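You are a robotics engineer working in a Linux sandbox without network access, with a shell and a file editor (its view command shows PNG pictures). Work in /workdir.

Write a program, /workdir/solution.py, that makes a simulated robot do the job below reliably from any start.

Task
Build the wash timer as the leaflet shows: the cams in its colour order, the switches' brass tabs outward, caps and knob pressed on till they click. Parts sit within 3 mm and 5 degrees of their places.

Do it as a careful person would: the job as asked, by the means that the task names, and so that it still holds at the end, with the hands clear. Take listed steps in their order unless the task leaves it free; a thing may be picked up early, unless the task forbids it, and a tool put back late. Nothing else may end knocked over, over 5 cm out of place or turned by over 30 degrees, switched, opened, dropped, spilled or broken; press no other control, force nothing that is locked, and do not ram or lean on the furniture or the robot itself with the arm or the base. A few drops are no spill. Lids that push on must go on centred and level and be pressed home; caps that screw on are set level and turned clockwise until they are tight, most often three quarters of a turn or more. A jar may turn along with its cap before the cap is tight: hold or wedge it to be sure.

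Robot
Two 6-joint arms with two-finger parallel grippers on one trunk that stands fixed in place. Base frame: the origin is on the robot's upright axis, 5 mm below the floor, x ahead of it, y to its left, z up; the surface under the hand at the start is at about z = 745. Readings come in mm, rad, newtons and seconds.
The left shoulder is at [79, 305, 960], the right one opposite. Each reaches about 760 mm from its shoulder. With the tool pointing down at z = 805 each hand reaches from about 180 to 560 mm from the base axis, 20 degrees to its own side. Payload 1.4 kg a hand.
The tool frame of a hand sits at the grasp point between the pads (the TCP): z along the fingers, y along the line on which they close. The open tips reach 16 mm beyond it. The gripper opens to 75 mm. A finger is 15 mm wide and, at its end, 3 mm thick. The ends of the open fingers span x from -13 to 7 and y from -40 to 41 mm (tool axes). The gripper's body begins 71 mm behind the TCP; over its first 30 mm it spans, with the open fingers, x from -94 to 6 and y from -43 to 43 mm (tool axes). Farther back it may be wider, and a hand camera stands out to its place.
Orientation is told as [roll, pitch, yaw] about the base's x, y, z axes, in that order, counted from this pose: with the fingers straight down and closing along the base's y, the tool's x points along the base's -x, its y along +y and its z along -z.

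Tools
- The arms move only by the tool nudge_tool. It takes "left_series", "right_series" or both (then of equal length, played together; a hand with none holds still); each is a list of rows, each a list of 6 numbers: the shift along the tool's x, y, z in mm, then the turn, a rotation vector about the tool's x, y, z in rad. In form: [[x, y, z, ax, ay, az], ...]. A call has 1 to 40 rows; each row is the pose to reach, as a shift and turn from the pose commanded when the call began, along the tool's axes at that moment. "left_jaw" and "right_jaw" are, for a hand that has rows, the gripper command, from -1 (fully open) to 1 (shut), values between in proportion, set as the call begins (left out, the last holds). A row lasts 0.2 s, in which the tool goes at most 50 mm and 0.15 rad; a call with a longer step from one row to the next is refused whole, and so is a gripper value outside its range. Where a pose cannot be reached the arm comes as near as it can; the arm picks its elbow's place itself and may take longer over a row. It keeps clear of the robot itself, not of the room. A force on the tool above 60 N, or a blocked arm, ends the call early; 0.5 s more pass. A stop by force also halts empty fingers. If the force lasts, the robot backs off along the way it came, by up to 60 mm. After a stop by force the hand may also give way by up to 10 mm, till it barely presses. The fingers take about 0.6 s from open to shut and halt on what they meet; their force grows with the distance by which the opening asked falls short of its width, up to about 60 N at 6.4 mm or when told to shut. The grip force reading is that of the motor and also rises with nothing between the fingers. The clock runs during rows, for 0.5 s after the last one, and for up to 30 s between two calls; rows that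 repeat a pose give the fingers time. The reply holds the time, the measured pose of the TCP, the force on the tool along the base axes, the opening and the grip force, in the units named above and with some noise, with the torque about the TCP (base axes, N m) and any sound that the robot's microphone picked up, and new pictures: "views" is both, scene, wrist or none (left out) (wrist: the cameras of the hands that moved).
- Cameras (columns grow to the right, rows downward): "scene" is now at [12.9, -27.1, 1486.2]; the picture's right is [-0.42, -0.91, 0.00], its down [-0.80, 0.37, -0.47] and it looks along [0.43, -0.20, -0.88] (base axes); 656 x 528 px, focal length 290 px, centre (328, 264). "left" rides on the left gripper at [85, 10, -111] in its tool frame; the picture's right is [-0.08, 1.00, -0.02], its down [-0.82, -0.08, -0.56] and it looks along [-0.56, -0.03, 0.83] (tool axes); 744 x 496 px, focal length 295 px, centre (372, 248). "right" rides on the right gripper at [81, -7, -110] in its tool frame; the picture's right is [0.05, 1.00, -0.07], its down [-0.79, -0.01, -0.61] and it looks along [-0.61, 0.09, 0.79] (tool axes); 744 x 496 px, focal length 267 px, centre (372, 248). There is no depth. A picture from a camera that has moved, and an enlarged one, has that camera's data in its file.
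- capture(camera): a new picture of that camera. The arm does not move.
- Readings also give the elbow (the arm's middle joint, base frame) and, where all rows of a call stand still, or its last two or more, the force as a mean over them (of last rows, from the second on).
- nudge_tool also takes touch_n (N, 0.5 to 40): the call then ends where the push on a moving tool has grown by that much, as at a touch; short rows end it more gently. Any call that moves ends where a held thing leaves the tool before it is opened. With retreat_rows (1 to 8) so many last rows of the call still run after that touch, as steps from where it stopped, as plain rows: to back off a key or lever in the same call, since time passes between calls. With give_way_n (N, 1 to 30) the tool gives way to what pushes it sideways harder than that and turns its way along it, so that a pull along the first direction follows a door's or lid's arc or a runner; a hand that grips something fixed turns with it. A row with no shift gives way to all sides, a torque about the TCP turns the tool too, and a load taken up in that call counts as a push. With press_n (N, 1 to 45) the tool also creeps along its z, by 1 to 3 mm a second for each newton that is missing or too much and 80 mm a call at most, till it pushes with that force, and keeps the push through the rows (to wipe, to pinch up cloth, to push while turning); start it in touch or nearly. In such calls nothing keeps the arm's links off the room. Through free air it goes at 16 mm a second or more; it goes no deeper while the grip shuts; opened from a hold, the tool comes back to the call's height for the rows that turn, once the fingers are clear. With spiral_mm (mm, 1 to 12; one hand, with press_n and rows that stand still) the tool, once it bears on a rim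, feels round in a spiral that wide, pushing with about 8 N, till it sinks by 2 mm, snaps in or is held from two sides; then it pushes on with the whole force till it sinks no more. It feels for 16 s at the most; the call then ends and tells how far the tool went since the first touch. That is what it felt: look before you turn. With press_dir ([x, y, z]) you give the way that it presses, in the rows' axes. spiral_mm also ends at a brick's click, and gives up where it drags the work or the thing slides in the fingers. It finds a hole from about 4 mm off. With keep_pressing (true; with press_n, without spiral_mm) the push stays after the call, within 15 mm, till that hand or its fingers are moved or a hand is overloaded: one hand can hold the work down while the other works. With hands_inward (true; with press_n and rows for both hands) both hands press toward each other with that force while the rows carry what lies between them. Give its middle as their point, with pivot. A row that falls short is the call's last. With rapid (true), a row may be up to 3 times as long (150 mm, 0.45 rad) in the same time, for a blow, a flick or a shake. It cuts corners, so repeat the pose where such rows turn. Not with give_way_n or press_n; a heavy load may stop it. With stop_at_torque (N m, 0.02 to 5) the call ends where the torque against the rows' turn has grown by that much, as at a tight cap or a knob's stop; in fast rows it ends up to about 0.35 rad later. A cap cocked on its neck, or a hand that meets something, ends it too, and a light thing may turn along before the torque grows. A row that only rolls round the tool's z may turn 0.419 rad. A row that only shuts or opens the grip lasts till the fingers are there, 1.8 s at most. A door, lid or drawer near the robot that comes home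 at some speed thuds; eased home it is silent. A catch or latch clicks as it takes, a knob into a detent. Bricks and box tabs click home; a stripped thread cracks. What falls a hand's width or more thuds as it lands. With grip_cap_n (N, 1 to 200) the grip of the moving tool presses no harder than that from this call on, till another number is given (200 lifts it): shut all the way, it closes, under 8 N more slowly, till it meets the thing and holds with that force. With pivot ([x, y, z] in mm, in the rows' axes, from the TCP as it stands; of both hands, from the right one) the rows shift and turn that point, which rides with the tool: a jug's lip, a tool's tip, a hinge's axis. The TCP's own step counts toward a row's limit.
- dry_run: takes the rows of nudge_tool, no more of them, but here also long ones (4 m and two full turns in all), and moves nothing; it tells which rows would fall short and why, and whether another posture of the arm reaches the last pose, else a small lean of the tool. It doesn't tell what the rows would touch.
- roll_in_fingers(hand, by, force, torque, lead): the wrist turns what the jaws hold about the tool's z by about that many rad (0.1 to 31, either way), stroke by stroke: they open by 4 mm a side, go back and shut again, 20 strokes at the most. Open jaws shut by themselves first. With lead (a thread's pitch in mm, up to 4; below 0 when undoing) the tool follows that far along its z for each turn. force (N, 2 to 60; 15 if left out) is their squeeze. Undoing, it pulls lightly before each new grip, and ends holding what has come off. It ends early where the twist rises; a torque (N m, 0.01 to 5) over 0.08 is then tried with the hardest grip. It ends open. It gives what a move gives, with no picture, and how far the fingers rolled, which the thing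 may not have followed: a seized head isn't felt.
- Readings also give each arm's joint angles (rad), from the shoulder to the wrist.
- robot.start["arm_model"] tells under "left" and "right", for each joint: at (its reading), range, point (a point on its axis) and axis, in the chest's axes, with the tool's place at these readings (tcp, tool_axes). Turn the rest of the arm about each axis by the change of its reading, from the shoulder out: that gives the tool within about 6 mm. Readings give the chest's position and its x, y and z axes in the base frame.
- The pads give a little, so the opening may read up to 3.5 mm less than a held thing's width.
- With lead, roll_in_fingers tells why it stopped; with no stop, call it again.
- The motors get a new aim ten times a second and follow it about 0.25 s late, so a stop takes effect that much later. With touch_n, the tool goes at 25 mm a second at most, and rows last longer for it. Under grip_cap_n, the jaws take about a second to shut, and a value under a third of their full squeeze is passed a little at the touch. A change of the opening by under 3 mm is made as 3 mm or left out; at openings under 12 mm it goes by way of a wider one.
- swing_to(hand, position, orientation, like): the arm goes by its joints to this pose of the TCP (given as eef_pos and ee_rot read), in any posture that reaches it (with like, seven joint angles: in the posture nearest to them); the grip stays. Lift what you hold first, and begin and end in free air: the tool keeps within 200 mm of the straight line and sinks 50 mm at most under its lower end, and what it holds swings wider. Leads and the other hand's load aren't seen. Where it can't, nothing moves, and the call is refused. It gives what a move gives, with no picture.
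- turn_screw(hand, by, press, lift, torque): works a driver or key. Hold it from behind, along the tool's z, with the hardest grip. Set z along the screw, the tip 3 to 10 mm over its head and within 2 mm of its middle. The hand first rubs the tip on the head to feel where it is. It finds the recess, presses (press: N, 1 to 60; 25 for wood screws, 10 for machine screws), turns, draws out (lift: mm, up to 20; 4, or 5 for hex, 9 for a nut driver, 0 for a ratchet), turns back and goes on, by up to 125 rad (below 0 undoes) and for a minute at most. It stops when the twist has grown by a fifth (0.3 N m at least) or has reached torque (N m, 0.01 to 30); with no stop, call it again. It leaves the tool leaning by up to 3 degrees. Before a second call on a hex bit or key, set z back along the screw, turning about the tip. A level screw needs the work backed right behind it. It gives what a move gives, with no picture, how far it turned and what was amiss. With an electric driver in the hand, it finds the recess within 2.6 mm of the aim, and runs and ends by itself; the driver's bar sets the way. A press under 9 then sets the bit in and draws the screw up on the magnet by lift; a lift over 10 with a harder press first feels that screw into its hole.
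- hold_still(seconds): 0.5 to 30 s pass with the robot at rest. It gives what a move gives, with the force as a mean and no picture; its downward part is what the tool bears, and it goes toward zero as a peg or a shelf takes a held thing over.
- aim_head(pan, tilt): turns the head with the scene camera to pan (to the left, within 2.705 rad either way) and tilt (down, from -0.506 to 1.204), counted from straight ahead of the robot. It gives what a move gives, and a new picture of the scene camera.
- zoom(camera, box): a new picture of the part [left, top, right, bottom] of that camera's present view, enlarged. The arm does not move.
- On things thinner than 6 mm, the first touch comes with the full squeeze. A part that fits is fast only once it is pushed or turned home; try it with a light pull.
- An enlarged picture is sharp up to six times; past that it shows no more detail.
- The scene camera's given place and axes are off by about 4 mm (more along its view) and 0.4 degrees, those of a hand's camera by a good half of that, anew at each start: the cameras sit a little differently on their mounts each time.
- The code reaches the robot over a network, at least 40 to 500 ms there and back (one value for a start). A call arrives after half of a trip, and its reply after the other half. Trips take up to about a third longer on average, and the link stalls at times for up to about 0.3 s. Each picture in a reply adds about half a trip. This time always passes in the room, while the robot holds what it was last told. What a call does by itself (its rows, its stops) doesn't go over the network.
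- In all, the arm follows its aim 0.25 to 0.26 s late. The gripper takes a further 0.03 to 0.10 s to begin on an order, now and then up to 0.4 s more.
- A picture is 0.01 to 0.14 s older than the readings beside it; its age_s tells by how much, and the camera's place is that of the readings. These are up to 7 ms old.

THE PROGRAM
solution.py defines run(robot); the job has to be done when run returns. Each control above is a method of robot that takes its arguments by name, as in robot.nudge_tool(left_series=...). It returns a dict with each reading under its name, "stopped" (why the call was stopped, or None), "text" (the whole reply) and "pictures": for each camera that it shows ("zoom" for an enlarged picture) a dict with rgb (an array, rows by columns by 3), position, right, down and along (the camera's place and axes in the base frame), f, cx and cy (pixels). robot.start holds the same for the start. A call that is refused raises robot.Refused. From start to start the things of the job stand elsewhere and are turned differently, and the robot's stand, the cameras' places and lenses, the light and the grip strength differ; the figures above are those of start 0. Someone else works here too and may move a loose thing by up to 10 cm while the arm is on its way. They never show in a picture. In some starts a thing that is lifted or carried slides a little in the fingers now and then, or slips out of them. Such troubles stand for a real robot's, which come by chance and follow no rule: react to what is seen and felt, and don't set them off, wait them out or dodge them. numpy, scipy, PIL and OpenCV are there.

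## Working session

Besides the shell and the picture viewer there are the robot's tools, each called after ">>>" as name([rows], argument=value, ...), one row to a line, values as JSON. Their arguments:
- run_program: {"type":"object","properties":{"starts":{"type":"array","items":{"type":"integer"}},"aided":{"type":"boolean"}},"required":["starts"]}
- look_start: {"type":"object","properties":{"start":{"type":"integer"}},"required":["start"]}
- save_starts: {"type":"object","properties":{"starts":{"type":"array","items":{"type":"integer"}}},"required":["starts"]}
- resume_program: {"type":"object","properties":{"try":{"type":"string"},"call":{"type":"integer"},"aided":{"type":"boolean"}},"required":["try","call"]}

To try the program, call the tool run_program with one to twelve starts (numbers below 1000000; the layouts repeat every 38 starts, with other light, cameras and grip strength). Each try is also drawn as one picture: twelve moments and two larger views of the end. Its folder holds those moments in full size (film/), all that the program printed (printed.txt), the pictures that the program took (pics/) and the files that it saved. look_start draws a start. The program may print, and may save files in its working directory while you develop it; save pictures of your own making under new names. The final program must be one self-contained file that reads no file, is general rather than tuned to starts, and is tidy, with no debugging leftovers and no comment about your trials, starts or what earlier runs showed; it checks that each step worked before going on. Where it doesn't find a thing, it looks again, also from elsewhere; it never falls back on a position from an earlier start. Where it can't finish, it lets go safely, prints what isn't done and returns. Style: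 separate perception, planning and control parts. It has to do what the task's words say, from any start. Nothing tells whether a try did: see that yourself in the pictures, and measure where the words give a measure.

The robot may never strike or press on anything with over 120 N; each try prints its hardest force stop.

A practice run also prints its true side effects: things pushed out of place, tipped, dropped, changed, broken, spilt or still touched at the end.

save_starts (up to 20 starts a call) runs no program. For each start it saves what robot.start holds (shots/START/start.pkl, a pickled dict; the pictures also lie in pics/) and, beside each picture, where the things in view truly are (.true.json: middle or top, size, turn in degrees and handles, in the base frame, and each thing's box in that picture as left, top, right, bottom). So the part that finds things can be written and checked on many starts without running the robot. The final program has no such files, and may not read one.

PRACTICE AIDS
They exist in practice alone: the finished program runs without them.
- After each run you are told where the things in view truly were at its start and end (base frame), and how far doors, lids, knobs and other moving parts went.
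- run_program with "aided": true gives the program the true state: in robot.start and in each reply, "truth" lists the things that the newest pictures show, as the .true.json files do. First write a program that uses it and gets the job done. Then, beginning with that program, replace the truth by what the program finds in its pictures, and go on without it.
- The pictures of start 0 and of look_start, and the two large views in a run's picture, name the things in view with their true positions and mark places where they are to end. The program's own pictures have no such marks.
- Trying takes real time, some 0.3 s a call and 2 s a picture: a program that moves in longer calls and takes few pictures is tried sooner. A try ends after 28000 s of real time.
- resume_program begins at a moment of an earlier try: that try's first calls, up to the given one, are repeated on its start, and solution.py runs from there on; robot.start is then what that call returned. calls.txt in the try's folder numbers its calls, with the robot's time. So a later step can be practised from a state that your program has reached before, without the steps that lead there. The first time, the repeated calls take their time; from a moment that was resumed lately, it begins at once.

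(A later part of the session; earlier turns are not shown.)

```bash
cd /workdir && cat src/30_vision.py src/40_finding.py
```

```text
# ==================================================================================================
# PERCEPTION: fitting shapes to the edges in a picture
# ==================================================================================================

def camera_pose(picture):
    left, _, right = np.linalg.svd(np.stack([picture[k] for k in ("right", "down", "along")], 1))
    return make_pose(left @ right, picture["position"])


def edge_field(image):
    """Per pixel the doubled direction of the gradient, of length 1 at a clear edge."""
    gx, gy = cv2.Sobel(image, -1, 1, 0, scale=1 / 8), cv2.Sobel(image, -1, 0, 1, scale=1 / 8)
    xx, yy, xy = (cv2.transform(a * b, np.ones((1, 3))) for a, b in ((gx, gx), (gy, gy), (gx, gy)))
    grain = 12 + 4 * min(float(np.median((xx + yy)[::5, ::5])), 15)
    return np.dstack([xx - yy, 2 * xy]) / (xx + yy + grain)[..., None]


def doubled(directions):
    """What edge_field holds on edges that run in these directions."""
    x, y = directions[..., 0], directions[..., 1]
    return np.stack([y * y - x * x, -2 * x * y], -1)


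class Camera:
    def __init__(self, pose, focal, centre, size):
        self.pose, self.focal = pose, float(focal)
        self.centre, self.size = np.asarray(centre, float), np.asarray(size)

    @property
    def eye(self):
        return self.pose[:3, 3]

    def depth(self, points):
        return (points - self.eye) @ self.pose[:3, 2]

    def project(self, points):
        local = (np.asarray(points, float) - self.eye) @ self.pose[:3, :3]
        return self.centre - 0.5 + self.focal * local[..., :2] / np.maximum(local[..., 2:], 1)

    def inside(self, pixels, border=3):
        return ((pixels >= border) & (pixels <= self.size - 1 - border)).all(-1)

    def box_round(self, points, most=6.0):
        """The part of the picture to enlarge so that it shows these points."""
        pixels = np.clip(self.project(points), 0, self.size)
        low, high = pixels.min(0), pixels.max(0)
        half = self.size / 2 * np.clip(((high - low) / self.size).max(), 1 / most, 1)
        middle = np.clip((low + high) / 2, half, self.size - half)
        return np.r_[middle - half, middle + half]


class View(Camera):
    """A picture with its camera, and the convex solids that hide things in it."""

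    def __init__(self, picture, pose=None, blockers=()):
        rgb = np.asarray(picture["rgb"])
        super().__init__(camera_pose(picture) if pose is None else pose, picture["f"],
                         (picture["cx"], picture["cy"]), rgb.shape[1::-1])
        self.image = cv2.GaussianBlur(rgb.astype(np.float32), (0, 0), 0.7)
        self.blockers = list(blockers)
        self._fields = {}

    def field(self, blur):
        if blur not in self._fields:
            self._fields[blur] = (cv2.GaussianBlur(self.field(0), (0, 0), blur) if blur
                                  else edge_field(self.image))
        return self._fields[blur]

    def sample(self, pixels, image=None):
        grid = pixels.reshape(-1, pixels.shape[-2], 2).astype(np.float32)
        values = cv2.remap(self.image if image is None else image, grid, None, cv2.INTER_LINEAR,
                           borderMode=cv2.BORDER_REPLICATE)
        return values.reshape(*pixels.shape[:-1], -1)

    def sees(self, points):
        seen = self.inside(self.project(points))
        for planes in self.blockers:
            seen &= ~hidden_by(planes, points, self.eye)
        return seen

    def colour(self, points):
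        return np.median(self.sample(self.project(points)), 0)

    def edges(self, shape, pose):
        """The edges of a shape that show in this view, in the shape's own frame."""
        points, directions, weights = visible_edges(shape, apply(invert(pose), self.eye))
        seen = self.sees(apply(pose, points))
        return points[seen], directions[seen], weights[seen]

    def trace(self, pose, points, directions):
        """Where edges lie in the picture and which way they run there."""
        pixels = self.project(apply(pose, points))
        return pixels, unit(self.project(apply(pose, points + 0.1 * directions)) - pixels)

    def support(self, pixels, tangents, blur=1.0):
        """How well the picture agrees with edges at these pixels, from -1 to 1."""
        return (self.sample(pixels, self.field(blur)) * doubled(tangents)).sum(-1)

    def edges_near(self, pixels, tangents, normals, reach):
        """Offset and quality of the three best edges within reach of each pixel."""
        step, gap = (0.5, 2) if reach < 8 else (1.0, 1)
        offsets = np.arange(-reach - 1, reach + 1.01, step)
        across = pixels[:, None] + normals[:, None] * offsets[:, None]
        profile = sum(self.sample(across + tangents[:, None] * k) for k in (-1, 0, 1)) / 3
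        slope = length(profile[:, gap:] - profile[:, :-gap])
        offsets = ((offsets[gap:] + offsets[:-gap]) / 2)[1:-1]
        before, here, after = slope[:, :-2], slope[:, 1:-1], slope[:, 2:]
        peaks = np.where((here >= before) & (here > after), here, 0)
        offsets = offsets + step / 2 * (before - after) / np.minimum(before - 2 * here + after, -1e-6)
        best = np.argsort(-peaks, axis=1)[:, :3]
        offsets, peaks = (np.take_along_axis(values, best, 1) for values in (offsets, peaks))
        offsets = offsets.clip(-reach - 1, reach + 1)
        agreement = self.support(pixels[:, None] + normals[:, None] * offsets[..., None],
                                 tangents[:, None])
        quality = peaks / (peaks + 10) * np.sqrt(peaks / (peaks[:, :1] + 1e-6))
        return offsets, quality * np.clip(agreement * 4 - 0.3, 0, 1)


@dataclass
class Match:
    """A pose that was fitted, and the share of the shape's edges that were found there."""

    pose: np.ndarray
    score: float
    spread: np.ndarray = None                     # covariance of the shift and turn


def fit(view, shape, guess, freedom, reaches=(8, 5, 3, 2, 2), axes=np.eye(3)):
    """Draws a shape onto the edges near it.

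    freedom tells how far it may be expected to shift along and turn about the given axes.
    """
    frame = np.kron(np.eye(2), axes)
    prior = frame @ np.diag(1 / np.square(freedom)) @ frame.T
    pose = guess
    for reach in reaches:
        points, directions, weights = view.edges(shape, pose)
        if len(points) < 10:
            return Match(guess, 0.0, np.linalg.inv(prior))
        pixels, tangents = view.trace(pose, points, directions)
        normals = tangents[:, ::-1] * [1, -1]
        offsets, quality = view.edges_near(pixels, tangents, normals, reach)
        for scale in reach / np.array([2, 3, 4]):
            placed = apply(pose, points)
            misses = offsets - ((view.project(placed) - pixels) * normals).sum(1)[:, None]
            trust = quality / (1 + (misses / scale) ** 2) ** 2
            best = np.arange(len(points)), trust.argmax(1)
            misses, trust = misses[best], trust[best] * weights / (2 * scale) ** 2
            local = (placed - view.eye) @ view.pose[:3, :3]
            pull = np.c_[normals, -(normals * local[:, :2]).sum(1) / local[:, 2]]
            pull = pull * view.focal / local[:, 2:] @ view.pose[:3, :3].T
            jacobian = np.c_[pull, np.cross(placed - pose[:3, 3], pull)]
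            stiffness = jacobian.T @ (jacobian * trust[:, None]) + prior
            step = np.linalg.solve(
                stiffness, jacobian.T @ (trust * misses) - prior @ difference(pose, guess))
            pose = make_pose(from_rotvec(step[3:]) @ pose[:3, :3], pose[:3, 3] + step[:3])
    tolerance = max(1.0, 0.3 * view.focal / view.depth(pose[:3, 3]))
    found = (np.abs(misses) < tolerance) & (trust > 0)
    return Match(pose, found @ weights / weights.sum(), np.linalg.inv(stiffness))


def slide(view, shape, guess, reach, turns=(0.0,), keep=1, blur=2.0):
    """The likeliest poses of a shape within reach (mm) of a guess, across the line of sight."""
    scale = view.depth(guess[:3, 3]) / view.focal
    count = min(int(reach / scale / blur), 40)
    steps = np.arange(-count, count + 1) * blur
    shifts = np.stack(np.meshgrid(steps, steps), -1).reshape(-1, 2)
    results = []
    for turn in turns:
        pose = guess @ level_pose(0, 0, 0, turn)
        points, directions, _ = view.edges(shape, pose)
        if len(points) >= 10:
            every = 1 + len(points) // 300
            pixels, tangents = view.trace(pose, points[::every], directions[::every])
            scores = view.support(pixels + shifts[:, None], tangents, blur).mean(1)
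            shift = view.pose[:3, :2] @ shifts[scores.argmax()] * scale
            results.append(Match(shifted(pose, shift), scores.max()))
    return [match.pose for match in ranked(results)[:keep]] or [guess]


def ranked(matches):
    return sorted(matches, key=lambda match: -match.score)


class Plan:
    """A view redrawn as if seen squarely onto a plane, to search it for flat outlines."""

    def __init__(self, view, plane, size, step, blur=1.0):
        """The plane is a pose: the plan runs from its origin along its x and y."""
        self.plane, self.step = plane, step
        grid = np.stack(np.meshgrid(*(np.arange(0, extent, step) for extent in size)), -1)
        pixels = view.project(apply(plane, at_height(grid, 0)))
        self.image = view.sample(pixels)
        self.shown = view.inside(pixels)
        edges = cv2.GaussianBlur(edge_field(self.image) * self.shown[..., None], (0, 0), blur)
        self.padded = [fft.next_fast_len(extent + int(30 / step)) for extent in self.shown.shape]
        self.spectrum = fft.fft2(edges[..., 0] + 1j * edges[..., 1], self.padded)

    def scores(self, points, directions, yaw):
        """How well an outline, turned by yaw, agrees with the plan at each place."""
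        rotation = rot_z(yaw)[:2, :2]
        columns, rows = np.rint(points @ rotation.T / self.step).astype(int).T
        stencil = np.zeros(self.padded, np.complex64)
        np.add.at(stencil, (rows % self.padded[0], columns % self.padded[1]),
                  doubled(directions @ rotation.T) @ [1, 1j] / len(points))
        scores = fft.ifft2(self.spectrum * np.conj(fft.fft2(stencil))).real
        return scores[:self.shown.shape[0], :self.shown.shape[1]]

    def search(self, points, directions, yaws, count, apart):
        """The best few places of an outline, at least apart (mm) from each other."""
        best, best_yaw = np.full(self.shown.shape, -1.0), np.zeros(self.shown.shape)
        for yaw in yaws:
            scores = self.scores(points, directions, yaw)
            best_yaw[scores > best] = yaw
            best = np.maximum(best, scores)
        matches = []
        for _ in range(count):
            _, score, _, (column, row) = cv2.minMaxLoc(best)
            spot = level_pose(column * self.step, row * self.step, 0, best_yaw[row, column])
            matches.append(Match(self.plane @ spot, score))
            cv2.circle(best, (column, row), int(apart / self.step), -1, -1)
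        return matches


# ==================================================================================================
# PERCEPTION: finding the things on the table
# ==================================================================================================

TABLE_GUESS = 742.0
WORK_AREA = np.array([[110.0, -820.0], [830.0, 820.0]])
HUES = {"red": 2, "orange": 26, "yellow": 52, "green": 140, "blue": 222}
LYING = np.array([4, 4, 2, 0.01, 0.01, 0.1])      # freedom of a thing that lies on the table


@dataclass(eq=False)
class Part:
    kind: Kind
    pose: np.ndarray
    score: float = 0.0

    @property
    def place(self):
        return self.pose[:3, 3]


def plan_of(view, area, z, step, blur=1.0):
    return Plan(view, level_pose(*area[0], z), area[1] - area[0], step, blur)


def turns_of(period, step):
    return np.arange(0, period - step / 2, step) if period else [0.0]


def find_gearbox(view, table):
    plan = plan_of(view, WORK_AREA, table + DECK, 2.0)
    spots = plan.search(*face_edges(GEARBOX.shape, DECK), turns_of(np.pi * 2, 4 * DEG), 4, 60)
    matches = [fit(view, GEARBOX.shape, spot.pose @ level_pose(0, 0, -DECK, turn),
                   [15, 15, 15, 0.005, 0.005, 0.1], (8, 6, 4, 3, 2, 2))
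               for spot in spots for turn in (0, np.pi)]
    return ranked(matches)[0]


def colour_mismatch(rgb, colour):
    """From 0 to 1: how unlike a white-balanced sample is to a named colour."""
    hue, saturation, _ = cv2.cvtColor(np.float32([[rgb]]), cv2.COLOR_RGB2HSV)[0, 0]
    vivid = np.clip((saturation - 0.12) / 0.15, 0, 1)
    if colour not in HUES:
        return vivid
    return min(1, abs(wrap(hue - HUES[colour], 360)) / 60 + (1 - vivid) / 2)


def ring(pose, radius, z):
    return apply(pose, at_height(circle(radius), z))


def best_turns(view, kind, pose, keep=2):
    """The turns about its middle at which a disc agrees best with the view."""
    points, directions = (at_height(values, z) for values, z in
                          zip(face_edges(kind.shape, kind.height), (kind.height, 0)))
    weights = np.where(length(points[:, :2]) < 19, 3.0, 1.0)
    blur = max(1.0, round(0.25 * view.focal / view.depth(pose[:3, 3])))
    poses = [pose @ level_pose(0, 0, 0, turn) for turn in turns_of(kind.period, 2 * DEG)]
    pixels, tangents = np.stack([view.trace(each, points, directions) for each in poses], 1)
    scores = view.support(pixels, tangents, blur) @ weights
    scores[(scores < np.roll(scores, 1)) | (scores < np.roll(scores, -1))] = -np.inf
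    return [poses[index] for index in np.argsort(-scores)[:keep]]


def search_pattern(kind):
    """The outline by which a kind is searched, and the turns in which it is tried."""
    if kind is SWITCH:
        return *face_edges(kind.shape, PLATE), turns_of(np.pi, 6 * DEG)
    if kind is BRIDGE:
        return *face_edges(kind.shape, PLATE), turns_of(np.pi, 2 * DEG)
    radii = {RATCHET: (23.8, 5.4), DIAL: (28, 25.8, 18.2, 5.4), SPACER: (8, 4.45), CAP: (8,),
             KNOB: (14, 10.8)}.get(kind, (23, 5.4))
    shape = [Prism(circle(radius), 0, spacing=radius / 8) for radius in radii]
    return *face_edges(shape, 0), [0.0]


def settle(view, kind, pose, freedom):
    """Fits a part whose middle is known to a millimetre or two."""
    scale = max(1.0, view.focal / view.depth(pose[:3, 3]) / 2)
    reaches = (4 * scale, 3 * scale, 2 * scale, 2)
    if kind is SWITCH:
        guesses = [pose, pose @ level_pose(0, 0, 0, np.pi)]
    elif kind.period > np.pi:
        guesses = best_turns(view, kind, pose)
        pose = fit(view, kind.shape, guesses[0], freedom, reaches).pose
        guesses = best_turns(view, kind, pose, 3 if kind is RATCHET else 1)
    else:
        guesses = [pose]
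    return ranked(fit(view, kind.shape, guess, freedom, reaches) for guess in guesses)[0]


def colour_penalty(view, part, white):
    """What to take off a match's score because its colour is wrong."""
    kind = part.kind
    if kind in (CAP, KNOB):
        radius = kind.shape[0].outline.max()
        body, ground = (view.colour(ring(part.pose, r, kind.height - 4)) / white
                        for r in (radius - 1.5, radius + 6))
        return 0.3 * colour_mismatch(body + 0.2, "white") + 0.3 * (body.sum() > 0.9 * ground.sum())
    face = view.colour(ring(part.pose, 12 if kind is not SWITCH else 7, PLATE)) / white
    for colour, cam in CAMS.items():
        if kind is cam:
            return 0.4 * colour_mismatch(face, colour)
    if kind is RATCHET:
        return 0.3 * max(0, colour_mismatch(face, "yellow") - 0.3)
    return 0.0


def footprint(kind, pose):
    """The convex outline of a thing as seen from above."""
    corners = np.vstack([at_height(prism.outline, z) for prism in kind.shape
                         for z in (prism.z0, prism.z1)])
    return cv2.convexHull(np.float32(apply(pose, corners)[:, :2]))[:, 0].astype(float)


def distance_to(outline, points):
    """Distance of points from a convex outline, below zero inside; a little short at corners."""
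    sides = unit(np.roll(outline, -1, 0) - outline)
    normals = sides[:, ::-1] * [1, -1]
    normals *= np.sign(((outline - outline.mean(0)) * normals).sum(1))[:, None]
    return (np.asarray(points)[..., :2] @ normals.T - (outline * normals).sum(1)).max(-1)


def find_parts(view, wanted, area, table, white, taken, step=1.0, least=0.55):
    """Loose parts in an area. wanted gives the number of each kind; taken, outlines to pass over."""
    plans, spots, found = {}, {}, []
    for kind, count in wanted.items():
        if kind.height not in plans:
            plans[kind.height] = plan_of(view, area, table + 2 + kind.height, step, 1 / step)
        family = "cams" if kind in CAMS.values() else kind
        if family not in spots:
            tries = 12 if family in ("cams", RATCHET) else 40 if kind is CAP else 2 * count + 6
            spots[family] = plans[kind.height].search(*search_pattern(kind), tries, 12)
        for spot in spots[family]:
            if all(distance_to(outline, spot.pose[:3, 3]) > 0 for outline in taken):
                match = settle(view, kind, raised(spot.pose, -kind.height), LYING)
                part = Part(kind, match.pose)
                part.score = match.score - colour_penalty(view, part, white)
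                found.append(part)
    parts = []
    for part in ranked(found):
        room = sum(other.kind is part.kind for other in parts) < wanted[part.kind]
        if part.score > least and room and all(
                distance_to(footprint(other.kind, other.pose), part.place) > 3 for other in parts):
            parts.append(part)
    return parts


@dataclass
class Tray:
    pose: np.ndarray
    pegs: list


def agreement(view, shape, pose):
    points, directions, _ = view.edges(shape, pose)
    return view.support(*view.trace(pose, points, directions)).mean() if len(points) else 0.0


def find_trays(view, table):
    plan = plan_of(view, WORK_AREA, table + TRAY_RIM, 2.0, 1.5)
    trays = []
    for spot in plan.search(TRAY.points, TRAY.directions, turns_of(np.pi, 1.5 * DEG), 2, 200):
        match = ranked(fit(view, [TRAY], spot.pose @ level_pose(x, y, -TRAY_RIM, turn),
                           [5, 5, 0.1, 0.001, 0.001, 0.1], (4, 3, 2))
                       for turn in (0, np.pi / 2) for x in (-5, 0, 5) for y in (-5, 0, 5))[0]
        pegs = ranked(Match(pose, agreement(view, TRAY_PEGS, pose))
                      for pose in (match.pose, match.pose @ level_pose(0, 0, 0, np.pi)))[0]
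        if spot.score > 0.5:
            trays.append(Tray(pegs.pose, TRAY_PEGS if pegs.score > 0.15 else []))
    return trays


def find_leaflet(view, table):
    """The pose of the leaflet, which leans on the table and faces the robot."""
    points, directions = (at_height(values[::4], 0) for values in face_edges(LEAFLET, 0))
    feet = np.stack(np.meshgrid(np.arange(420, 1000, 7), np.arange(-700, 700, 6)), -1)
    feet = at_height(feet.reshape(-1, 2), table + 4)
    guesses = []
    for facing in np.arange(-60, 61, 3) * DEG:
        rotation = rot_z(facing - np.pi / 2) @ rot_x(LEAFLET_LEAN)
        spots = feet[np.abs(np.arctan2(feet[:, 1], feet[:, 0]) - facing) < 30 * DEG]
        pixels = view.project(spots[:, None] + points @ rotation.T)
        _, tangents = view.trace(make_pose(rotation, spots.mean(0)), points, directions)
        scores = (view.support(pixels, tangents, 3.0) * view.inside(pixels)).mean(1)
        guesses.append(Match(make_pose(rotation, spots[scores.argmax()]), scores.max()))
    return ranked(fit(view, LEAFLET, guess.pose, [20, 20, 10, 0.05, 0.05, 0.1], (10, 8, 5, 3, 2))
                  for guess in ranked(guesses)[:4])[0]


def name_colours(samples):
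    """Gives each of six white-balanced samples one of the cams' colours."""
    costs = np.array([[colour_mismatch(rgb, colour) ** 2 for colour in CAMS] for rgb in samples])
    rows, columns = linear_sum_assignment(costs)
    return [list(CAMS)[k] for k in columns] if costs[rows, columns].max() < 0.5 else None


def read_leaflet(view, leaflet):
    """The cams' colours from the bottom up, as steps 3 to 8 call for them."""
    samples = []
    for step in range(3, 9):
        left, bottom, right, top = leaflet_panel(step)
        icon = circle(4, right - 11, top - 8.7) * [1, 0.6] + [0, 0.4 * (top - 8.7)]
        cam, paper = (view.colour(apply(leaflet, at_height(outline, 0)))
                      for outline in (icon, circle(3, left + 10, bottom + 8)))
        samples.append(cam / paper)
    return name_colours(samples)
```

```bash
cd /workdir && cat src/50_planning.py; cat dev/base0.py
```

```text
# ==================================================================================================
# PLANNING
# ==================================================================================================

FULL_OPENING = 75.0
TIP = np.array([-3.5, 0.0, 16.0])                 # middle of the fingers' ends, in the tool frame
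FINGER = np.array([[16, -10.5, 3, 3], [0, -24, 5, 5], [-15, -38, 6, 8], [-58, -80, 7, 24]], float)
"""Sections of a finger: z, least x, greatest x, thickness."""
TRAVEL_HEIGHT = 155.0                             # clears the gearbox
TILTS = np.array([0, 10, 18, 26, 32, 37, 42]) * DEG
AZIMUTHS = np.arange(24) * 15 * DEG


@dataclass
class Seat:
    """Where a part belongs on the gearbox, and the height at which it meets its shaft or posts."""

    kind: Kind
    x: float
    z: float
    entry: float
    clicks: bool = False

    @property
    def pose(self):
        return level_pose(self.x, 0, self.z)


def assembly_steps(colours):
    """The leaflet's steps in their order."""
    seats = [Seat(RATCHET, 0, DECK, SHAFT_TOP)]
    for layer, colour in enumerate(colours):
        z = PLINTH + layer * PLATE
        seats += [Seat(SWITCH, PIN_X, z, PIN_TOP), Seat(CAMS[colour], 0, z, SHAFT_TOP)]
    top = DECK + PILLAR + PLATE
    seats += [Seat(SPACER, x, DECK, POST_TOP) for x in (POST_X, -POST_X)]
    seats += [Seat(BRIDGE, 0, DECK + PILLAR, SHAFT_TOP)]
    seats += [Seat(CAP, x, top, POST_TOP, clicks=True) for x in (POST_X, -POST_X)]
    return seats + [Seat(DIAL, 0, top, SHAFT_TOP), Seat(KNOB, 0, top + PLATE, SHAFT_TOP, True)]


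class Obstacles:
    """Things in the way, each as a convex outline and the height of its top."""

    def __init__(self, blocks):
        """A block is a pose, an outline in its frame and the top in its frame."""
        self.normals, self.offsets, self.tops = [], [], []
        for pose, outline, top in blocks:
            corners = apply(pose, at_height(outline, top))
            normals = polar(1, yaw_of(pose) + np.arange(12) * np.pi / 6)
            self.normals.append(normals)
            self.offsets.append((corners[:, :2] @ normals.T).max(0))
            self.tops.append(corners[:, 2].max())
        self.normals, self.offsets = np.array(self.normals), np.array(self.offsets)
        self.tops = np.array(self.tops)

    def distances(self, points, which=slice(None)):
        """Per obstacle and point, the distance as seen from above."""
        return (self.normals[which] @ points[:, :2].T - self.offsets[which, :, None]).max(1)

    def clearance(self, points, radii=0.0):
        near = (self.tops > points[:, 2].min() - 20) & (self.distances(points[:1])[:, 0] < 230)
        gaps = np.maximum(self.distances(points, near), points[:, 2] - self.tops[near, None])
        return (gaps - radii).min(initial=20.0)


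@dataclass
class World:
    """What is known of the table and the things on it."""

    gearbox: np.ndarray
    leaflet: np.ndarray
    trays: list
    loose: list = field(default_factory=list)
    fitted: list = field(default_factory=list)
    known_table: np.ndarray = None                # outline of what has been seen to bear things

    @property
    def table(self):
        return self.gearbox[2, 3]

    def tray_outlines(self):
        return [apply(tray.pose, at_height(TRAY.outline, 0))[:, :2] for tray in self.trays]

    def floor(self, point):
        in_tray = any(distance_to(outline, point) < 0 for outline in self.tray_outlines())
        return self.table + TRAY_FLOOR * in_tray

    def mark_table(self):
        corners = np.vstack([footprint(GEARBOX, self.gearbox), *self.tray_outlines(),
                             *(footprint(part.kind, part.pose) for part in self.loose)])
        self.known_table = cv2.convexHull(np.float32(corners))[:, 0].astype(float)

    def obstacles(self, without=(), seat=None):
        """Everything but the given parts and the shaft, pins or post of the given seat."""
        blocks = [(self.gearbox, prism.outline, prism.z1 + 1) for prism in GEARBOX.shape
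                  if prism.planes is not None and not (
                      seat and prism.z1 > 60 and abs(prism.outline[:, 0].mean() - seat.x) < 1)]
        things = [(each.kind, self.gearbox @ each.pose) for each in self.fitted]
        things += [(part.kind, part.pose) for part in self.loose if part not in without]
        blocks += [(pose, footprint(kind, np.eye(4)), kind.height) for kind, pose in things]
        for tray in self.trays:
            for side in zip(TRAY.outline, np.roll(TRAY.outline, 1, 0)):
                blocks.append((tray.pose, np.vstack([side, np.multiply(side, 0.97)]), TRAY_RIM))
            blocks += [(tray.pose, peg.outline, peg.z1) for peg in tray.pegs]
        blocks += [(levelled(self.leaflet), rectangle(-220, back - 10, 220, 200),
                    (back + 25) * np.tan(LEAFLET_LEAN)) for back in range(0, 150, 25)]
        return Obstacles(blocks)


def hand_solids(opening):
    """Corners of the convex pieces of the hand, in the tool frame."""
    pieces = [[[x, y, z] for x in (-95, 8) for y in (-80, 80) for z in (-58, -200)]]
    for sign in (-1, 1):
        for sections in zip(FINGER + [1.5, 0, 0, 0], FINGER[1:]):
            pieces.append([[x, sign * (opening / 2 + y), z] for z, x0, x1, thick in sections
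                           for x in (x0 - 1.5, x1 + 1.5) for y in (-1, 1.5 * thick + 1)])
    return np.array(pieces)


def hand_spheres():
    """Small spheres that cover the shut hand: centres, radii, and the way each moves on opening."""
    spheres = []
    for z in (16, 13, 10, 6, 2, -3, -9, -16, -24, -34, -46):
        x0, x1, thick = (np.interp(-z, -FINGER[:, 0], FINGER[:, k]) for k in (1, 2, 3))
        spheres += [[x, sign * y, z, (16 - z) / 15, sign] for x in np.linspace(x0, x1, 6)
                    for y in (0, thick) for sign in (-1, 1)]
    spheres += [[x, y, -80, 9, 0] for x in np.linspace(-88, 0, 6) for y in np.linspace(-60, 60, 7)]
    spheres += [[x, 0, -118, 12, 0] for x in (0, 20, 40, 60)]
    spheres += [[x, y, z, 6, 0] for x, z in ((80, -112), (98, -100), (111, -115), (98, -132))
                for y in (-20, 0, 20)]
    spheres += [[-44, 0, z, 42, 0] for z in (-135, -170, -210)]
    spheres = np.array(spheres, float)
    return spheres[:, :3], spheres[:, 3], np.outer(spheres[:, 4], [0, 0.5, 0])


HAND_CENTRES, HAND_RADII, HAND_OPENS = hand_spheres()


def hand_clearance(obstacles, tool, opening):
    return obstacles.clearance(apply(tool, HAND_CENTRES + HAND_OPENS * opening), HAND_RADII)


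def tool_pose(spot, azimuth, tilt):
    """The fingers' ends at a spot, pointing down and by tilt towards the azimuth."""
    rotation = rot_z(azimuth) @ rot_y(np.pi - tilt)
    bite = TIP + [min(5.5, 9 * tilt), 0, 0]       # tilted fingers bite with their low corner
    lowest = min((rotation @ [x, 0, TIP[2]])[2] for x in FINGER[0, 1:3])
    return make_pose(rotation, np.asarray(spot, float) - [*(rotation @ bite)[:2], lowest])


def grip_of(kind, azimuth):
    """Where the fingers' ends take a part that they meet at this azimuth, and its width there."""
    if kind in (SWITCH, BRIDGE):
        if abs(wrap(azimuth, np.pi)) < DEG:
            return (0, 0, 0), 44.0 if kind is SWITCH else 34.0
        return None
    height, width = {SPACER: (34, 16.0), CAP: (2.5, 16.0), KNOB: (4, 30.0), RATCHET: (0, 50.0),
                     DIAL: (0, 56.0)}.get(kind, (0, 46.0))
    return (0, 0, height), width


@dataclass
class Grasp:
    side: str
    kind: Kind
    tilt: float
    azimuth: float                                # in the part's frame

    @property
    def pose(self):
        """The tool in the part's frame."""
        return tool_pose(grip_of(self.kind, self.azimuth)[0], self.azimuth, self.tilt)

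    @property
    def width(self):
        return grip_of(self.kind, self.azimuth)[1]

    @property
    def opening(self):
        return self.width + 8


def posture_cost(side, tool):
    """Infinite where an arm cannot take a pose, and high where it barely can."""
    margin = ARMS[side].margin(ARMS[side].inverse(tool))
    return np.inf if margin < 4.5 * DEG else max(0.0, 1 - margin / (20 * DEG)) ** 2


def grasp_costs(kind, pose, obstacles, rise=0.0):
    """Cost of each grasp (by side, tilt and azimuth) of a part at a pose and up to rise above."""
    costs = np.full((len(ARMS), len(TILTS), len(AZIMUTHS)), np.inf)
    for (row, column), _ in np.ndenumerate(costs[0]):
        if grip_of(kind, AZIMUTHS[column]):
            grasp = Grasp("", kind, TILTS[row], AZIMUTHS[column])
            tool = pose @ grasp.pose
            reach = [max(posture_cost(side, raised(tool, z)) for z in {0, rise}) for side in ARMS]
            if min(reach) < np.inf:
                room = hand_clearance(obstacles, raised(tool, 3), grasp.opening)
                cramp = np.inf if room < -1 else max(0.0, 1 - room / 4) ** 2 * 2
                costs[:, row, column] = np.array(reach) + cramp + 2 * (grasp.tilt - 0.1) ** 2
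    return costs


def grasp_at(kind, costs):
    side, row, column = np.unravel_index(costs.argmin(), costs.shape)
    return Grasp(list(ARMS)[side], kind, TILTS[row], AZIMUTHS[column])


def by_turn(costs):
    """Costs of grasps for each of the turns of the part that the azimuths give."""
    return np.stack([np.roll(costs, -turn, -1) for turn in range(len(AZIMUTHS))])


def free_spots(world, part, obstacles, count=4):
    """Places to set a part down for either arm or for both, with the turns in which it fits."""
    grid = np.stack(np.meshgrid(*(np.arange(*limits, 15) for limits in WORK_AREA.T)), -1)
    grid = grid[distance_to(world.known_table, grid) < -25]
    room = obstacles.distances(grid).min(0) - grip_of(part.kind, 0)[1] / 2
    grid, room = grid[room > 14], room[room > 14]
    left, right = (np.abs(length(grid - arm.shoulder[:2]) - 360) for arm in ARMS.values())
    rim = along_outline(footprint(part.kind, np.eye(4)), 8)[0]
    spots = []
    for remoteness in (np.maximum(left, right), left + right / 3, right + left / 3):
        wanted = len(spots) + count
        for spot in grid[np.argsort(remoteness + 4 * np.maximum(0, 30 - room))]:
            if len(spots) < wanted and all(length(spot - pose[:2, 3]) > 45 for pose, _ in spots):
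                rims = [spot + rim @ rot_z(turn)[:2, :2].T for turn in AZIMUTHS]
                fits = [obstacles.distances(each).min() > 9
                        and distance_to(world.known_table, each).max() < 10 for each in rims]
                if any(fits):
                    spots.append((level_pose(*spot, world.floor(spot)), np.array(fits)))
    return spots


@dataclass
class Move:
    """Take a part with a grasp, and fit it in a turn or else set it down at a stopover."""

    cost: float
    grasp: Grasp
    turn: float = 0.0
    stopover: np.ndarray = None


class Routes:
    """The cheapest ways of one kind of part to its seat, with stopovers to change grip or hand."""

    STOPOVER_COST = 2.0

    def __init__(self, world, part, seat):
        self.kind = part.kind
        self.obstacles = world.obstacles([part])
        fitting = grasp_costs(self.kind, world.gearbox @ seat.pose, world.obstacles([part], seat),
                              seat.entry - seat.z + 10)
        steep = np.maximum(0, TILTS[:, None] / DEG - 10) ** 2 / 70
        alike = np.abs(wrap(AZIMUTHS, self.kind.period or AZIMUTHS[1])) < DEG
        self.fitting = by_turn(fitting + steep)
        self.fitting[~alike] = np.inf
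        self.world, self.part = world, part
        self.spots, self.setting_down = [], np.full((1, *self.fitting.shape), np.inf)

    def add_stopovers(self):
        self.spots = free_spots(self.world, self.part, self.obstacles)
        if not self.spots:
            return
        stand_in = CAMS["red"] if self.kind in (SWITCH, BRIDGE) else self.kind
        there = np.stack([by_turn(grasp_costs(stand_in, pose, self.obstacles))
                          for pose, _ in self.spots])
        there[~np.stack([fits for _, fits in self.spots])] = np.inf
        there[..., [not grip_of(self.kind, azimuth) for azimuth in AZIMUTHS]] = np.inf
        for _ in range(3):
            onward = (2 * there + self.from_hand()).min((2, 3, 4), keepdims=True)
            self.setting_down = there + onward + self.STOPOVER_COST

    def from_hand(self):
        return np.minimum(self.fitting.min(0), self.setting_down.min((0, 1)))

    def first_move(self, pose, penalties=0.0):
        taking = grasp_costs(self.kind, pose, self.obstacles) + penalties
        at_best = taking.min() + self.fitting.min() + self.STOPOVER_COST
        if (taking + self.from_hand()).min() > at_best and not self.spots:
            self.add_stopovers()
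        costs = taking + self.from_hand()
        choice = (..., *np.unravel_index(costs.argmin(), costs.shape))
        fitting, setting_down = self.fitting[choice], self.setting_down[choice]
        move = Move(costs.min(), grasp_at(self.kind, costs), AZIMUTHS[fitting.argmin()])
        if setting_down.min() < fitting.min():
            spot, turn = np.unravel_index(setting_down.argmin(), setting_down.shape)
            move.stopover = self.spots[spot][0] @ level_pose(0, 0, 0, AZIMUTHS[turn])
        return move
import numpy as np, pickle, time
from scipy.spatial.transform import Rotation as Rot
np.set_printoptions(precision=2,suppress=True,linewidth=160)
FLIP=np.diag([-1.,1,-1])
LO=np.array([-2.58309,-1.53589,0.03491,-1.53589,0.03491,-2.05949]);HI=np.array([3.01942,2.05949,3.05433,1.53589,3.10669,2.05949])
def rx(a): c,s=np.cos(a),np.sin(a); return np.array([[1,0,0],[0,c,-s],[0,s,c]])
def ry(a): c,s=np.cos(a),np.sin(a); return np.array([[c,0,s],[0,1,0],[-s,0,c]])
def rz(a): c,s=np.cos(a),np.sin(a); return np.array([[c,-s,0],[s,c,0],[0,0,1]])
def mk(R,p):
    T=np.eye(4);T[:3,:3]=R;T[:3,3]=p;return T
def inv(T): return mk(T[:3,:3].T,-T[:3,:3].T@T[:3,3])
def rv(R): return Rot.from_matrix(R).as_rotvec()
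def rm(v): return Rot.from_rotvec(v).as_matrix()
SG={'left':-1,'right':1}
def fk(h,q):
    s=SG[h];R=rz(s*q[0]);p=np.array([60,-300*s,960.])+R@[20,0,0]
    R=R@ry(q[1]);p=p+R@[0,0,264];R=R@ry(q[2]);p=p+R@[-60,0,245];R=R@ry(q[3]);p=p+R@[0,0,74]
    R=R@rx(s*(q[4]-np.pi/2))@rz(s*q[5]);return mk(R,p+R@[44,0,166.3])
def ik(h,T):
    s=SG[h];R=T[:3,:3];w=T[:3,3]-R@[44,0,166.3]-[60,-300*s,960]
    a=np.arctan2(w[1],w[0]);M=rz(-a)@R
    pitch=np.arctan2(M[0,2],M[2,2])%(2*np.pi);M=ry(-pitch)@M
    b=np.arctan2(-M[1,2],M[2,2]);M=rx(-b)@M;c=np.arctan2(M[1,0],M[0,0])
    r=np.hypot(w[0],w[1])-20-74*np.sin(pitch);z=w[2]-74*np.cos(pitch)
    L=np.hypot(60,245);off=np.arctan2(60,245);ce=(r*r+z*z-264**2-L*L)/(2*264*L)
    if abs(ce)>1: return None
    e=np.arccos(ce);q2=np.arctan2(r,z)-np.arctan2(L*np.sin(e),264+L*np.cos(e))
    q=np.array([s*a,q2,e+off,pitch-q2-e-off,s*b+np.pi/2,s*c])
    return q
def ok(q): return q is not None and (q>LO).all() and (q<HI).all()
def down(p,yaw=0,tilt=0): return mk(rz(yaw)@ry(-tilt)@FLIP,p)
def rpose(r,h): return mk(Rot.from_euler('xyz',r[h+'_ee_rot']).as_matrix()@FLIP,r[h+'_eef_pos'])
def rq(r,h): return np.delete(np.array(r[h+'_joint angles']),2)
LOG=[]
class Bot:
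    def __init__(s,robot):
        s.robot=robot;s.r=robot.start;s.cmd={h:rpose(s.r,h) for h in SG};s.n=0
    def call(s,name,**k):
        t=time.time();r=getattr(s.robot,name)(**k);s.n+=1
        if 'left_eef_pos' in r: s.r=r
        e={a:b for a,b in r.items() if a!='pictures'}
        e['pictures']={c:{a:b for a,b in p.items() if a!='rgb'} for c,p in r.get('pictures',{}).items()}
        LOG.append(dict(n=s.n,name=name,args=k,reply=e,cmd=dict(s.cmd),last={a:b for a,b in s.r.items() if a not in('pictures','text')},wall=time.time()-t))
        return r
    def rows(s,h,Ts,**k):
        C=inv(s.cmd[h]);rows=[]
        for T in Ts:
            D=C@T;rows.append([float(x) for x in (*D[:3,3],*rv(D[:3,:3]))])
        s.cmd[h]=Ts[-1]
        if 'jaw' in k: k[h+'_jaw']=k.pop('jaw')
        return s.call('nudge_tool',**{h+'_series':rows},**k)
    def line(s,h,T,step=40,astep=.13,hold=0,**k):
        A=s.cmd[h];w=rv(T[:3,:3]@A[:3,:3].T);d=T[:3,3]-A[:3,3]
        n=int(max(1,np.ceil(np.linalg.norm(d)/step),np.ceil(np.linalg.norm(w)/astep)))
        return s.rows(h,[mk(rm(w*i/n)@A[:3,:3],A[:3,3]+d*i/n) for i in range(1,n+1)]+[T]*hold,**k)
    def pose(s,h): return rpose(s.r,h)
    def err(s,h):
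        P=s.pose(h);C=s.cmd[h];return P[:3,3]-C[:3,3],np.degrees(rv(P[:3,:3]@C[:3,:3].T))
    def show(s,h,tag=''):
        qc=ik(h,s.cmd[h]);qr=ik(h,s.pose(h))
        print(s.n,tag,'t',s.r['time'],'pos',s.r[h+'_eef_pos'],'err',*s.err(h),'dq',None if qc is None or qr is None else np.degrees(qr-qc),'F',s.r[h+'_contact_force'],'w',s.r[h+'_gripper_width'],s.r['stopped'] or '')
    def save(s): pickle.dump(LOG,open('log.pkl','wb'))
def proj(p,X):
    d=np.asarray(X,float)-p['position'];z=d@p['along']
    return np.stack([p['cx']+p['f']*(d@p['right'])/z,p['cy']+p['f']*(d@p['down'])/z],-1)
def jline(b,goal,hold=1,**k):
    q0={h:ik(h,b.cmd[h]) for h in goal}
    N=max(1,max(int(np.ceil(np.abs(goal[h]-q0[h]).sum()/.14)) for h in goal))
    while True:
        Ts={h:[fk(h,q0[h]+(goal[h]-q0[h])*i/N) for i in range(N+1)] for h in goal}
        if all(np.linalg.norm(A[:3,3]-B[:3,3])<48 for h in goal for A,B in zip(Ts[h],Ts[h][1:])): break
        N+=1
    Ts={h:Ts[h][1:]+Ts[h][-1:]*hold for h in goal}
    for i in range(0,N+hold,40):
        rows={}
        for h in goal:
            C=inv(b.cmd[h]);rr=[]
            for T in Ts[h][i:i+40]:
                D=C@T;rr.append([float(x) for x in (*D[:3,3],*rv(D[:3,:3]))])
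            rows[h+'_series']=rr;b.cmd[h]=T
        r=b.call('nudge_tool',**rows,**k)
        if r['stopped']: print('STOP',r['stopped'])
    return r
def camT(p):
    U,_,V=np.linalg.svd(np.stack([p['right'],p['down'],p['along']],1));return mk(U@V,p['position'])
def hand_zoom(b,h,X,z):
    p=b.robot.start['pictures'][h];M=inv(rpose(b.robot.start,h))@camT(p)
    Y=(inv(b.pose(h)@M)@np.r_[X,1])[:3];c=np.array([372,248])+p['f']*Y[:2]/Y[2];s=np.array([372,248])/z
    c=np.clip(c,s,[744,496]-s)
    return b.call('zoom',camera=h,box=[float(v) for v in (*(c-s),*(c+s))])
def zoom_at(b,p,X,half):
    c=proj(p,X);s=half*p['f']/((np.array(X)-p['position'])@p['along'])
    return b.call('zoom',camera='scene',box=[float(v) for v in (c[0]-s,c[1]-s*.805,c[0]+s,c[1]+s*.805)])
def park(h): return ik(h,down([50,-560*SG[h],1000],-1.6*SG[h]))
```

```bash
cd /workdir && for f in dv mos ld a0 t2 t4 e3 e6 mont; do echo "#### $f"; cat dev/$f.py; done
```

```text
#### dv
# offline helpers: exec(open('dev/dv.py').read())
import sys,glob,pickle,time; sys.path.insert(0,'dev')
for _f in sorted(glob.glob('src/*.py')): exec(compile(open(_f).read(),_f,'exec'))
from ld import load,rgb
from mont import mont
np.set_printoptions(precision=2,suppress=True,linewidth=170)
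SS=[0,6,7,11,12,13,14,15,16,17,18,19]
def mos(s): return pickle.load(open(f'tmp/mos{s}.pkl','rb'))
def draw(I,v,shape,T,scale=1,col=None,r=14):
    P,D,W=v.edges(shape,T)
    if not len(P): return I
    u,t=v.trace(T,P,D);s=v.support(u,t)
    for a,b in zip(u,s): cv2.circle(I,tuple(int(round(c)) for c in ((a+.5)*scale-.5)*16),r,col or ((0,255,0) if b>.3 else (255,0,0)),-1,cv2.LINE_AA,4)
    return I
def rectify(v,T,z,half,step):
    g=np.arange(-half,half,step)+step/2;x,y=np.meshgrid(g,-g)
    return np.clip(v.sample(v.project(apply(T,np.stack([x,y,0*x+z],-1)))),0,255).astype(np.uint8)
#### mos
import sys; sys.path.insert(0,'dev')
from ld import *
import cv2
from mont import mont
S=[0,6,7,11,12,13,14,15,16,17,18,19]
def mosaic(s,match=True):
    L,P=load(f'runs/008_start{s}');W=rgb(P[0]).astype(np.float32);M=np.zeros((1584,1968,3),np.uint8)
    for k,p in enumerate(P[1:]):
        u,v=p['e']['args']['box'][:2];I=rgb(p).astype(np.float32)
        g=np.median((W[v:v+132,u:u+164]+1)/(cv2.resize(I,(164,132),interpolation=cv2.INTER_AREA)+1),axis=(0,1))
        M[k//3*528:k//3*528+528,k%3*656:k%3*656+656]=np.clip(I*(g if match else 1),0,255)
    q=dict(P[1]);q['rgb']=M;q['truth']=P[0]['e']['reply']['truth'];return q
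if __name__=='__main__':
    ims=[]
    for s in S:
        p=mosaic(s);pickle.dump({k:v for k,v in p.items() if k!='e'},open(f'tmp/mos{s}.pkl','wb'))
        ims.append(p['rgb'][150:1400,100:1850])
    mont(ims[1:5],2,'tmp/m.png',.55)
#### ld
import pickle, glob, json, numpy as np, os
from PIL import Image
def load(run):
    L=pickle.load(open(f'{run}/log.pkl','rb'))
    files=[f for f in glob.glob(f'{run}/pics/*.png') if not os.path.basename(f).startswith('000_')]
    files.sort(key=lambda f:(int(os.path.basename(f).split('_')[0]),f))
    k=0;P=[]
    for e in L:
        for c,p in e['reply'].get('pictures',{}).items():
            p['file']=files[k];k+=1;p['cam']=e['args'].get('camera',c);p['zoom']=c=='zoom';p['e']=e;P.append(p)
    return L,P
def rgb(p): return np.array(Image.open(p['file']).convert('RGB'))
def proj(p,X):
    d=np.asarray(X,float)-p['position'];z=d@p['along']
    return np.stack([p['cx']+p['f']*(d@p['right'])/z,p['cy']+p['f']*(d@p['down'])/z],-1)
#### a0
import sys; sys.path.insert(0,'dev')
from base0 import *
from scipy.optimize import least_squares
D=pickle.load(open('tmp/poses.pkl','rb'))
def frames(h,q):
    s=SG[h];R=rz(s*q[0]);o=np.array([60,-300*s,960.]);O=[o];A=[np.array([0,0,s])];p=o+R@[20,0,0]
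    O.append(p);A.append(R[:,1]);R=R@ry(q[1]);p=p+R@[0,0,264];O.append(p);A.append(R[:,1]);R=R@ry(q[2]);p=p+R@[-60,0,245];O.append(p);A.append(R[:,1]);R=R@ry(q[3]);p=p+R@[0,0,74]
    O.append(p);A.append(s*R[:,0]);R=R@rx(s*(q[4]-np.pi/2));O.append(p);A.append(s*R[:,2]);R=R@rz(s*q[5])
    return np.array(O),np.array(A),mk(R,p+R@[44,0,166.3])
def grav(h,q):
    O,A,T=frames(h,q);ms=[(1,1.47,(O[1]+O[2])/2),(2,.98,(O[2]+O[3])/2),(3,.47,(O[3]+O[4])/2),(4,.4,O[4]),(5,.7,O[5]+T[:3,2]*75)]
    return np.array([sum(np.cross(c-O[j],[0,0,-9.81e-3*m])@A[j] for k,m,c in ms if k>=j) for j in range(6)])
if __name__=='__main__':
  for a,b in zip(D,D[1:]):
    if b['zoom'] and b['n']==a['n']+1 and a['s']==2: print('wide-zoom',b['Tt'][:3,3]-a['Tt'][:3,3],np.degrees(rv(b['Tt'][:3,:3]@a['Tt'][:3,:3].T)))
  for s in (2,9,10):
    for h in SG:
        E=[d for d in D if d['s']==s and d['h']==h and not d['zoom']]
        Q=[ik(h,d['Tr']) for d in E];Gv=[grav(h,q) for q in Q];Sg=[np.clip((ik(h,d['cmd'])-q)/.007,-1,1) for d,q in zip(E,Q)]
        def res(x,mode):
            out=[]
            for d,q,g,sg in zip(E,Q,Gv,Sg):
                dq=x[:6].copy()
                if mode>=1: dq+=x[12:18]*g
                if mode>=2: dq+=x[18:24]*sg
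                T=fk(h,q+dq)@mk(rm(x[9:12]),x[6:9]);Tt=d['Tt'].copy();c=d['G'][:3,3];Tt=mk(rz(x[27]),c-rz(x[27])@c+x[24:27])@Tt
                out.append(np.r_[T[:3,3]-Tt[:3,3],np.degrees(rv(T[:3,:3]@Tt[:3,:3].T))*2])
            return np.r_[np.ravel(out),.3*x/np.r_[[.05]*6,[2]*3,[.005]*3,[.02]*6,[.01]*6,[.3]*3,.005]]
        for mode in (0,1,2):
            r=least_squares(res,np.zeros(28),args=(mode,));x=r.x;e=r.fun[:len(E)*6].reshape(-1,6)
            print(s,h,mode,len(E),'rms',e.std(0)/[1,1,1,2,2,2],'off',np.degrees(x[:6]),'cam',x[6:9],*(['g',np.degrees(x[13:17])] if mode else []),*(['b',np.degrees(x[18:24])] if mode>1 else []))
#### t2
exec(open('dev/dv.py').read())
ALL=[*CAMS.values(),RATCHET,DIAL,SWITCH,BRIDGE,SPACER,CAP,KNOB];ims=[];R={}
for s in (map(int,sys.argv[1:]) if sys.argv[1:] else SS):
    p=mos(s);t=time.time();v=View(p);g=find_gearbox(v,TABLE_GUESS);t1=time.time()-t;tr=p['truth'];z=g.pose[2,3]
    white=v.colour(ring(g.pose,125,0))
    parts=find_parts(v,{k:k.count for k in ALL},WORK_AREA,z,white,[footprint(GEARBOX,g.pose)],least=0)
    print(s,'gear %.2f'%g.score,g.pose[:3,3]-[*tr[0]['centre'][:2],tr[0]['foot_top_z'][0]],'t %.1f %.1f'%(t1,time.time()-t));out=[]
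    for q in sorted(parts,key=lambda q:ALL.index(q.kind)):
        c=apply(q.pose,[4*(q.kind is SWITCH),0,0]);T=[t for t in tr if q.kind.name in t['name']];o=f'{q.kind.name[:3]} {q.score:.2f}'
        if T:
            t=min(T,key=lambda t:length(c[:2]-t['centre'][:2]));d=length(c[:2]-t['centre'][:2]);a=wrap(yaw_of(q.pose)/DEG-t['yaw'],360) if q.kind.period else 0
            if d>22 or abs(a)>4: o+=f' !{d:.0f},{a:.0f}'
        else: o+=' r%.0f'%min(length(c[:2]-[60,300]),length(c[:2]-[60,-300]))
        out.append(o)
    print('  ',', '.join(out));R[s]=(g.pose,[(q.kind.name,q.pose) for q in parts])
    I=np.clip(plan_of(v,WORK_AREA,z+10,1).image,0,255).astype(np.uint8)
    for q in parts: cv2.polylines(I,[np.int32(footprint(q.kind,q.pose)-WORK_AREA[0])],True,(255,0,255),1)
    ims.append(I)
mont(ims[:4],2,'tmp/m.png',.6);pickle.dump(R,open('tmp/found.pkl','wb'))
#### t4
exec(open('dev/dv.py').read())
import os
ALL=[*CAMS.values(),RATCHET,DIAL,SWITCH,BRIDGE,SPACER,CAP,KNOB];K={k.name:k for k in ALL}
if not os.path.exists('tmp/worlds.pkl'):
    R=pickle.load(open('tmp/found.pkl','rb'));W={}
    for s in SS:
        v=View(mos(s));G,parts=R[s];tr=find_trays(v,G[2,3]);print(s,[(t.pose[:2,3].round(),round(yaw_of(t.pose)/DEG),len(t.pegs)) for t in tr])
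        W[s]=(G,find_leaflet(v,G[2,3]).pose,[(t.pose,len(t.pegs)) for t in tr],parts)
    pickle.dump(W,open('tmp/worlds.pkl','wb'))
def world(s):
    G,lf,tr,parts=pickle.load(open('tmp/worlds.pkl','rb'))[s]
    w=World(levelled(G),lf,[Tray(p,TRAY_PEGS[:n]) for p,n in tr],[Part(K[n],levelled(p)) for n,p in parts]);w.mark_table()
    for p in w.loose: p.pose[2,3]=w.floor(p.place)
    return w
if __name__=='__main__' and 't4' in sys.argv[0]:
  for s in (map(int,sys.argv[1:]) if sys.argv[1:] else SS):
    w=world(s);t=time.time();out=[]
    for seat in assembly_steps('red white blue yellow green orange'.split()):
        part=min((p for p in w.loose if p.kind is seat.kind),key=lambda p:grasp_costs(p.kind,p.pose,w.obstacles([p])).min());o=seat.kind.name[:3]+':'
        for i in range(4):
            m=Routes(w,part,seat).first_move(part.pose)
            if m.cost==np.inf: o+='XXX';break
            o+='%s%d'%(m.grasp.side[0].upper(),round(m.grasp.tilt/DEG))
            if m.stopover is None: break
            part.pose=m.stopover
        out.append(o);w.loose.remove(part);w.fitted.append(seat)
    print(s,round(time.time()-t),' '.join(out),flush=True)
#### e3
def run(robot):
    b=Bot(robot);rng=np.random.default_rng(0)
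    try:
        jline(b,{h:park(h) for h in SG})
        r=b.call('capture',camera='scene');p=r['pictures']['scene'];tr=r['truth']
        g=[t for t in tr if 'gear' in t['name']][0];gc=np.array(g['centre']);z0=g['foot_top_z'][0]
        zoom_at(b,p,gc,150)
        for h in SG:
            hp=robot.start['pictures'][h];M=inv(rpose(robot.start,h))@camT(hp)
            def pix(T,X):
                Y=(inv(T@M)@np.r_[X,1])[:3];return np.array([372,248])+hp['f']*Y[:2]/Y[2]
            def good(q): return q is not None and (q>LO+.08).all() and (q<HI-.08).all() and q[2]>.5
            n=0
            while n<14:
                T=down([*(gc[:2]+rng.uniform(-90,90,2)),z0+rng.uniform(170,220)],rng.uniform(-3,3),rng.choice([0,0,0,.2,.35]))
                u=pix(T,gc)
                if not good(ik(h,T)) or not(200<u[0]<540 and 70<u[1]<230): continue
                if n==0: jline(b,{h:ik(h,down([330,-200*SG[h],z0+230],.3*SG[h]))})
                jline(b,{h:ik(h,T)},hold=2);b.call('capture',camera=h);n+=1
                if n%3==0: hand_zoom(b,h,gc,2)
                if n%7==0: hand_zoom(b,h,gc+[0,0,62],6)
            jline(b,{h:ik(h,down([350,-250*SG[h],z0+200],0))})
            for w in (50,25,0,75):
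                b.rows(h,[b.cmd[h]]*4,jaw=1-2*w/75)
                if w<75: b.call('capture',camera=h)
                if w in (0,75): hand_zoom(b,h,b.pose(h)[:3,3],3);zoom_at(b,p,b.pose(h)[:3,3]+[0,0,40],110)
            pts=[np.array(t['centre']) for t in tr if (('cam' in t['name'] or 'ratch' in t['name']) if h=='left' else 'pil' in t['name'])]
            if h=='right': pts+=[np.array(t['centre']) for t in tr if 'swi' in t['name']][:2]
            if abs(gc[0]-379)<2: pts+=EXTRA[h]
            for X in pts:
                best=None
                for i in range(3000):
                    T=down([*(X[:2]+rng.uniform(-200,200,2)),z0+(70 if h=='left' else 110)],rng.uniform(-3,3),0)
                    u=pix(T,X)
                    if np.linalg.norm(T[:2,3]-gc[:2])<190 or not good(ik(h,T)) or not(120<u[0]<620 and 62<u[1]<180): continue
                    c=np.linalg.norm((T@M)[:2,3]-X[:2])
                    if best is None or c<best[0]: best=c,T
                if best is None: continue
                jline(b,{h:ik(h,best[1])});hand_zoom(b,h,X,4);LOG[-1]['at']=X
            jline(b,{h:ik(h,down([350,-350*SG[h],z0+200],0))})
            jline(b,{h:park(h)})
    finally: b.save()
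EXTRA={'left':[np.array([456.0, 99.0, 749.0])],'right':[np.array([516.0, -405.0, 763.0]),np.array([398.0, -410.0, 755.0]),np.array([574.0, -416.0, 749.0]),np.array([579.0, -328.0, 749.0])]}
#### e6
def run(robot):
    b=Bot(robot)
    try:
        jline(b,{h:park(h) for h in SG})
        b.call('capture',camera='scene')
        for v in (20,152,284):
            for u in (82,246,410): b.call('zoom',camera='scene',box=[u,v,u+164,v+132])
    finally: b.save()
#### mont
import sys, numpy as np
from PIL import Image
def mont(ims,cols,out,scale=1.0):
    ims=[np.array(Image.open(f).convert('RGB')) if isinstance(f,str) else f for f in ims]
    H=max(i.shape[0] for i in ims);W=max(i.shape[1] for i in ims)
    rows=(len(ims)+cols-1)//cols
    M=np.zeros((rows*H,cols*W,3),np.uint8)
    for k,i in enumerate(ims):
        if i.ndim==2: i=np.dstack([i]*3)
        M[k//cols*H:k//cols*H+i.shape[0],k%cols*W:k%cols*W+i.shape[1]]=i
    im=Image.fromarray(M)
    if scale!=1: im=im.resize((int(im.width*scale),int(im.height*scale)),Image.LANCZOS)
    im.save(out)
if __name__=='__main__':
    mont(sys.argv[3:],int(sys.argv[1]),'tmp/m.png',float(sys.argv[2]))
```

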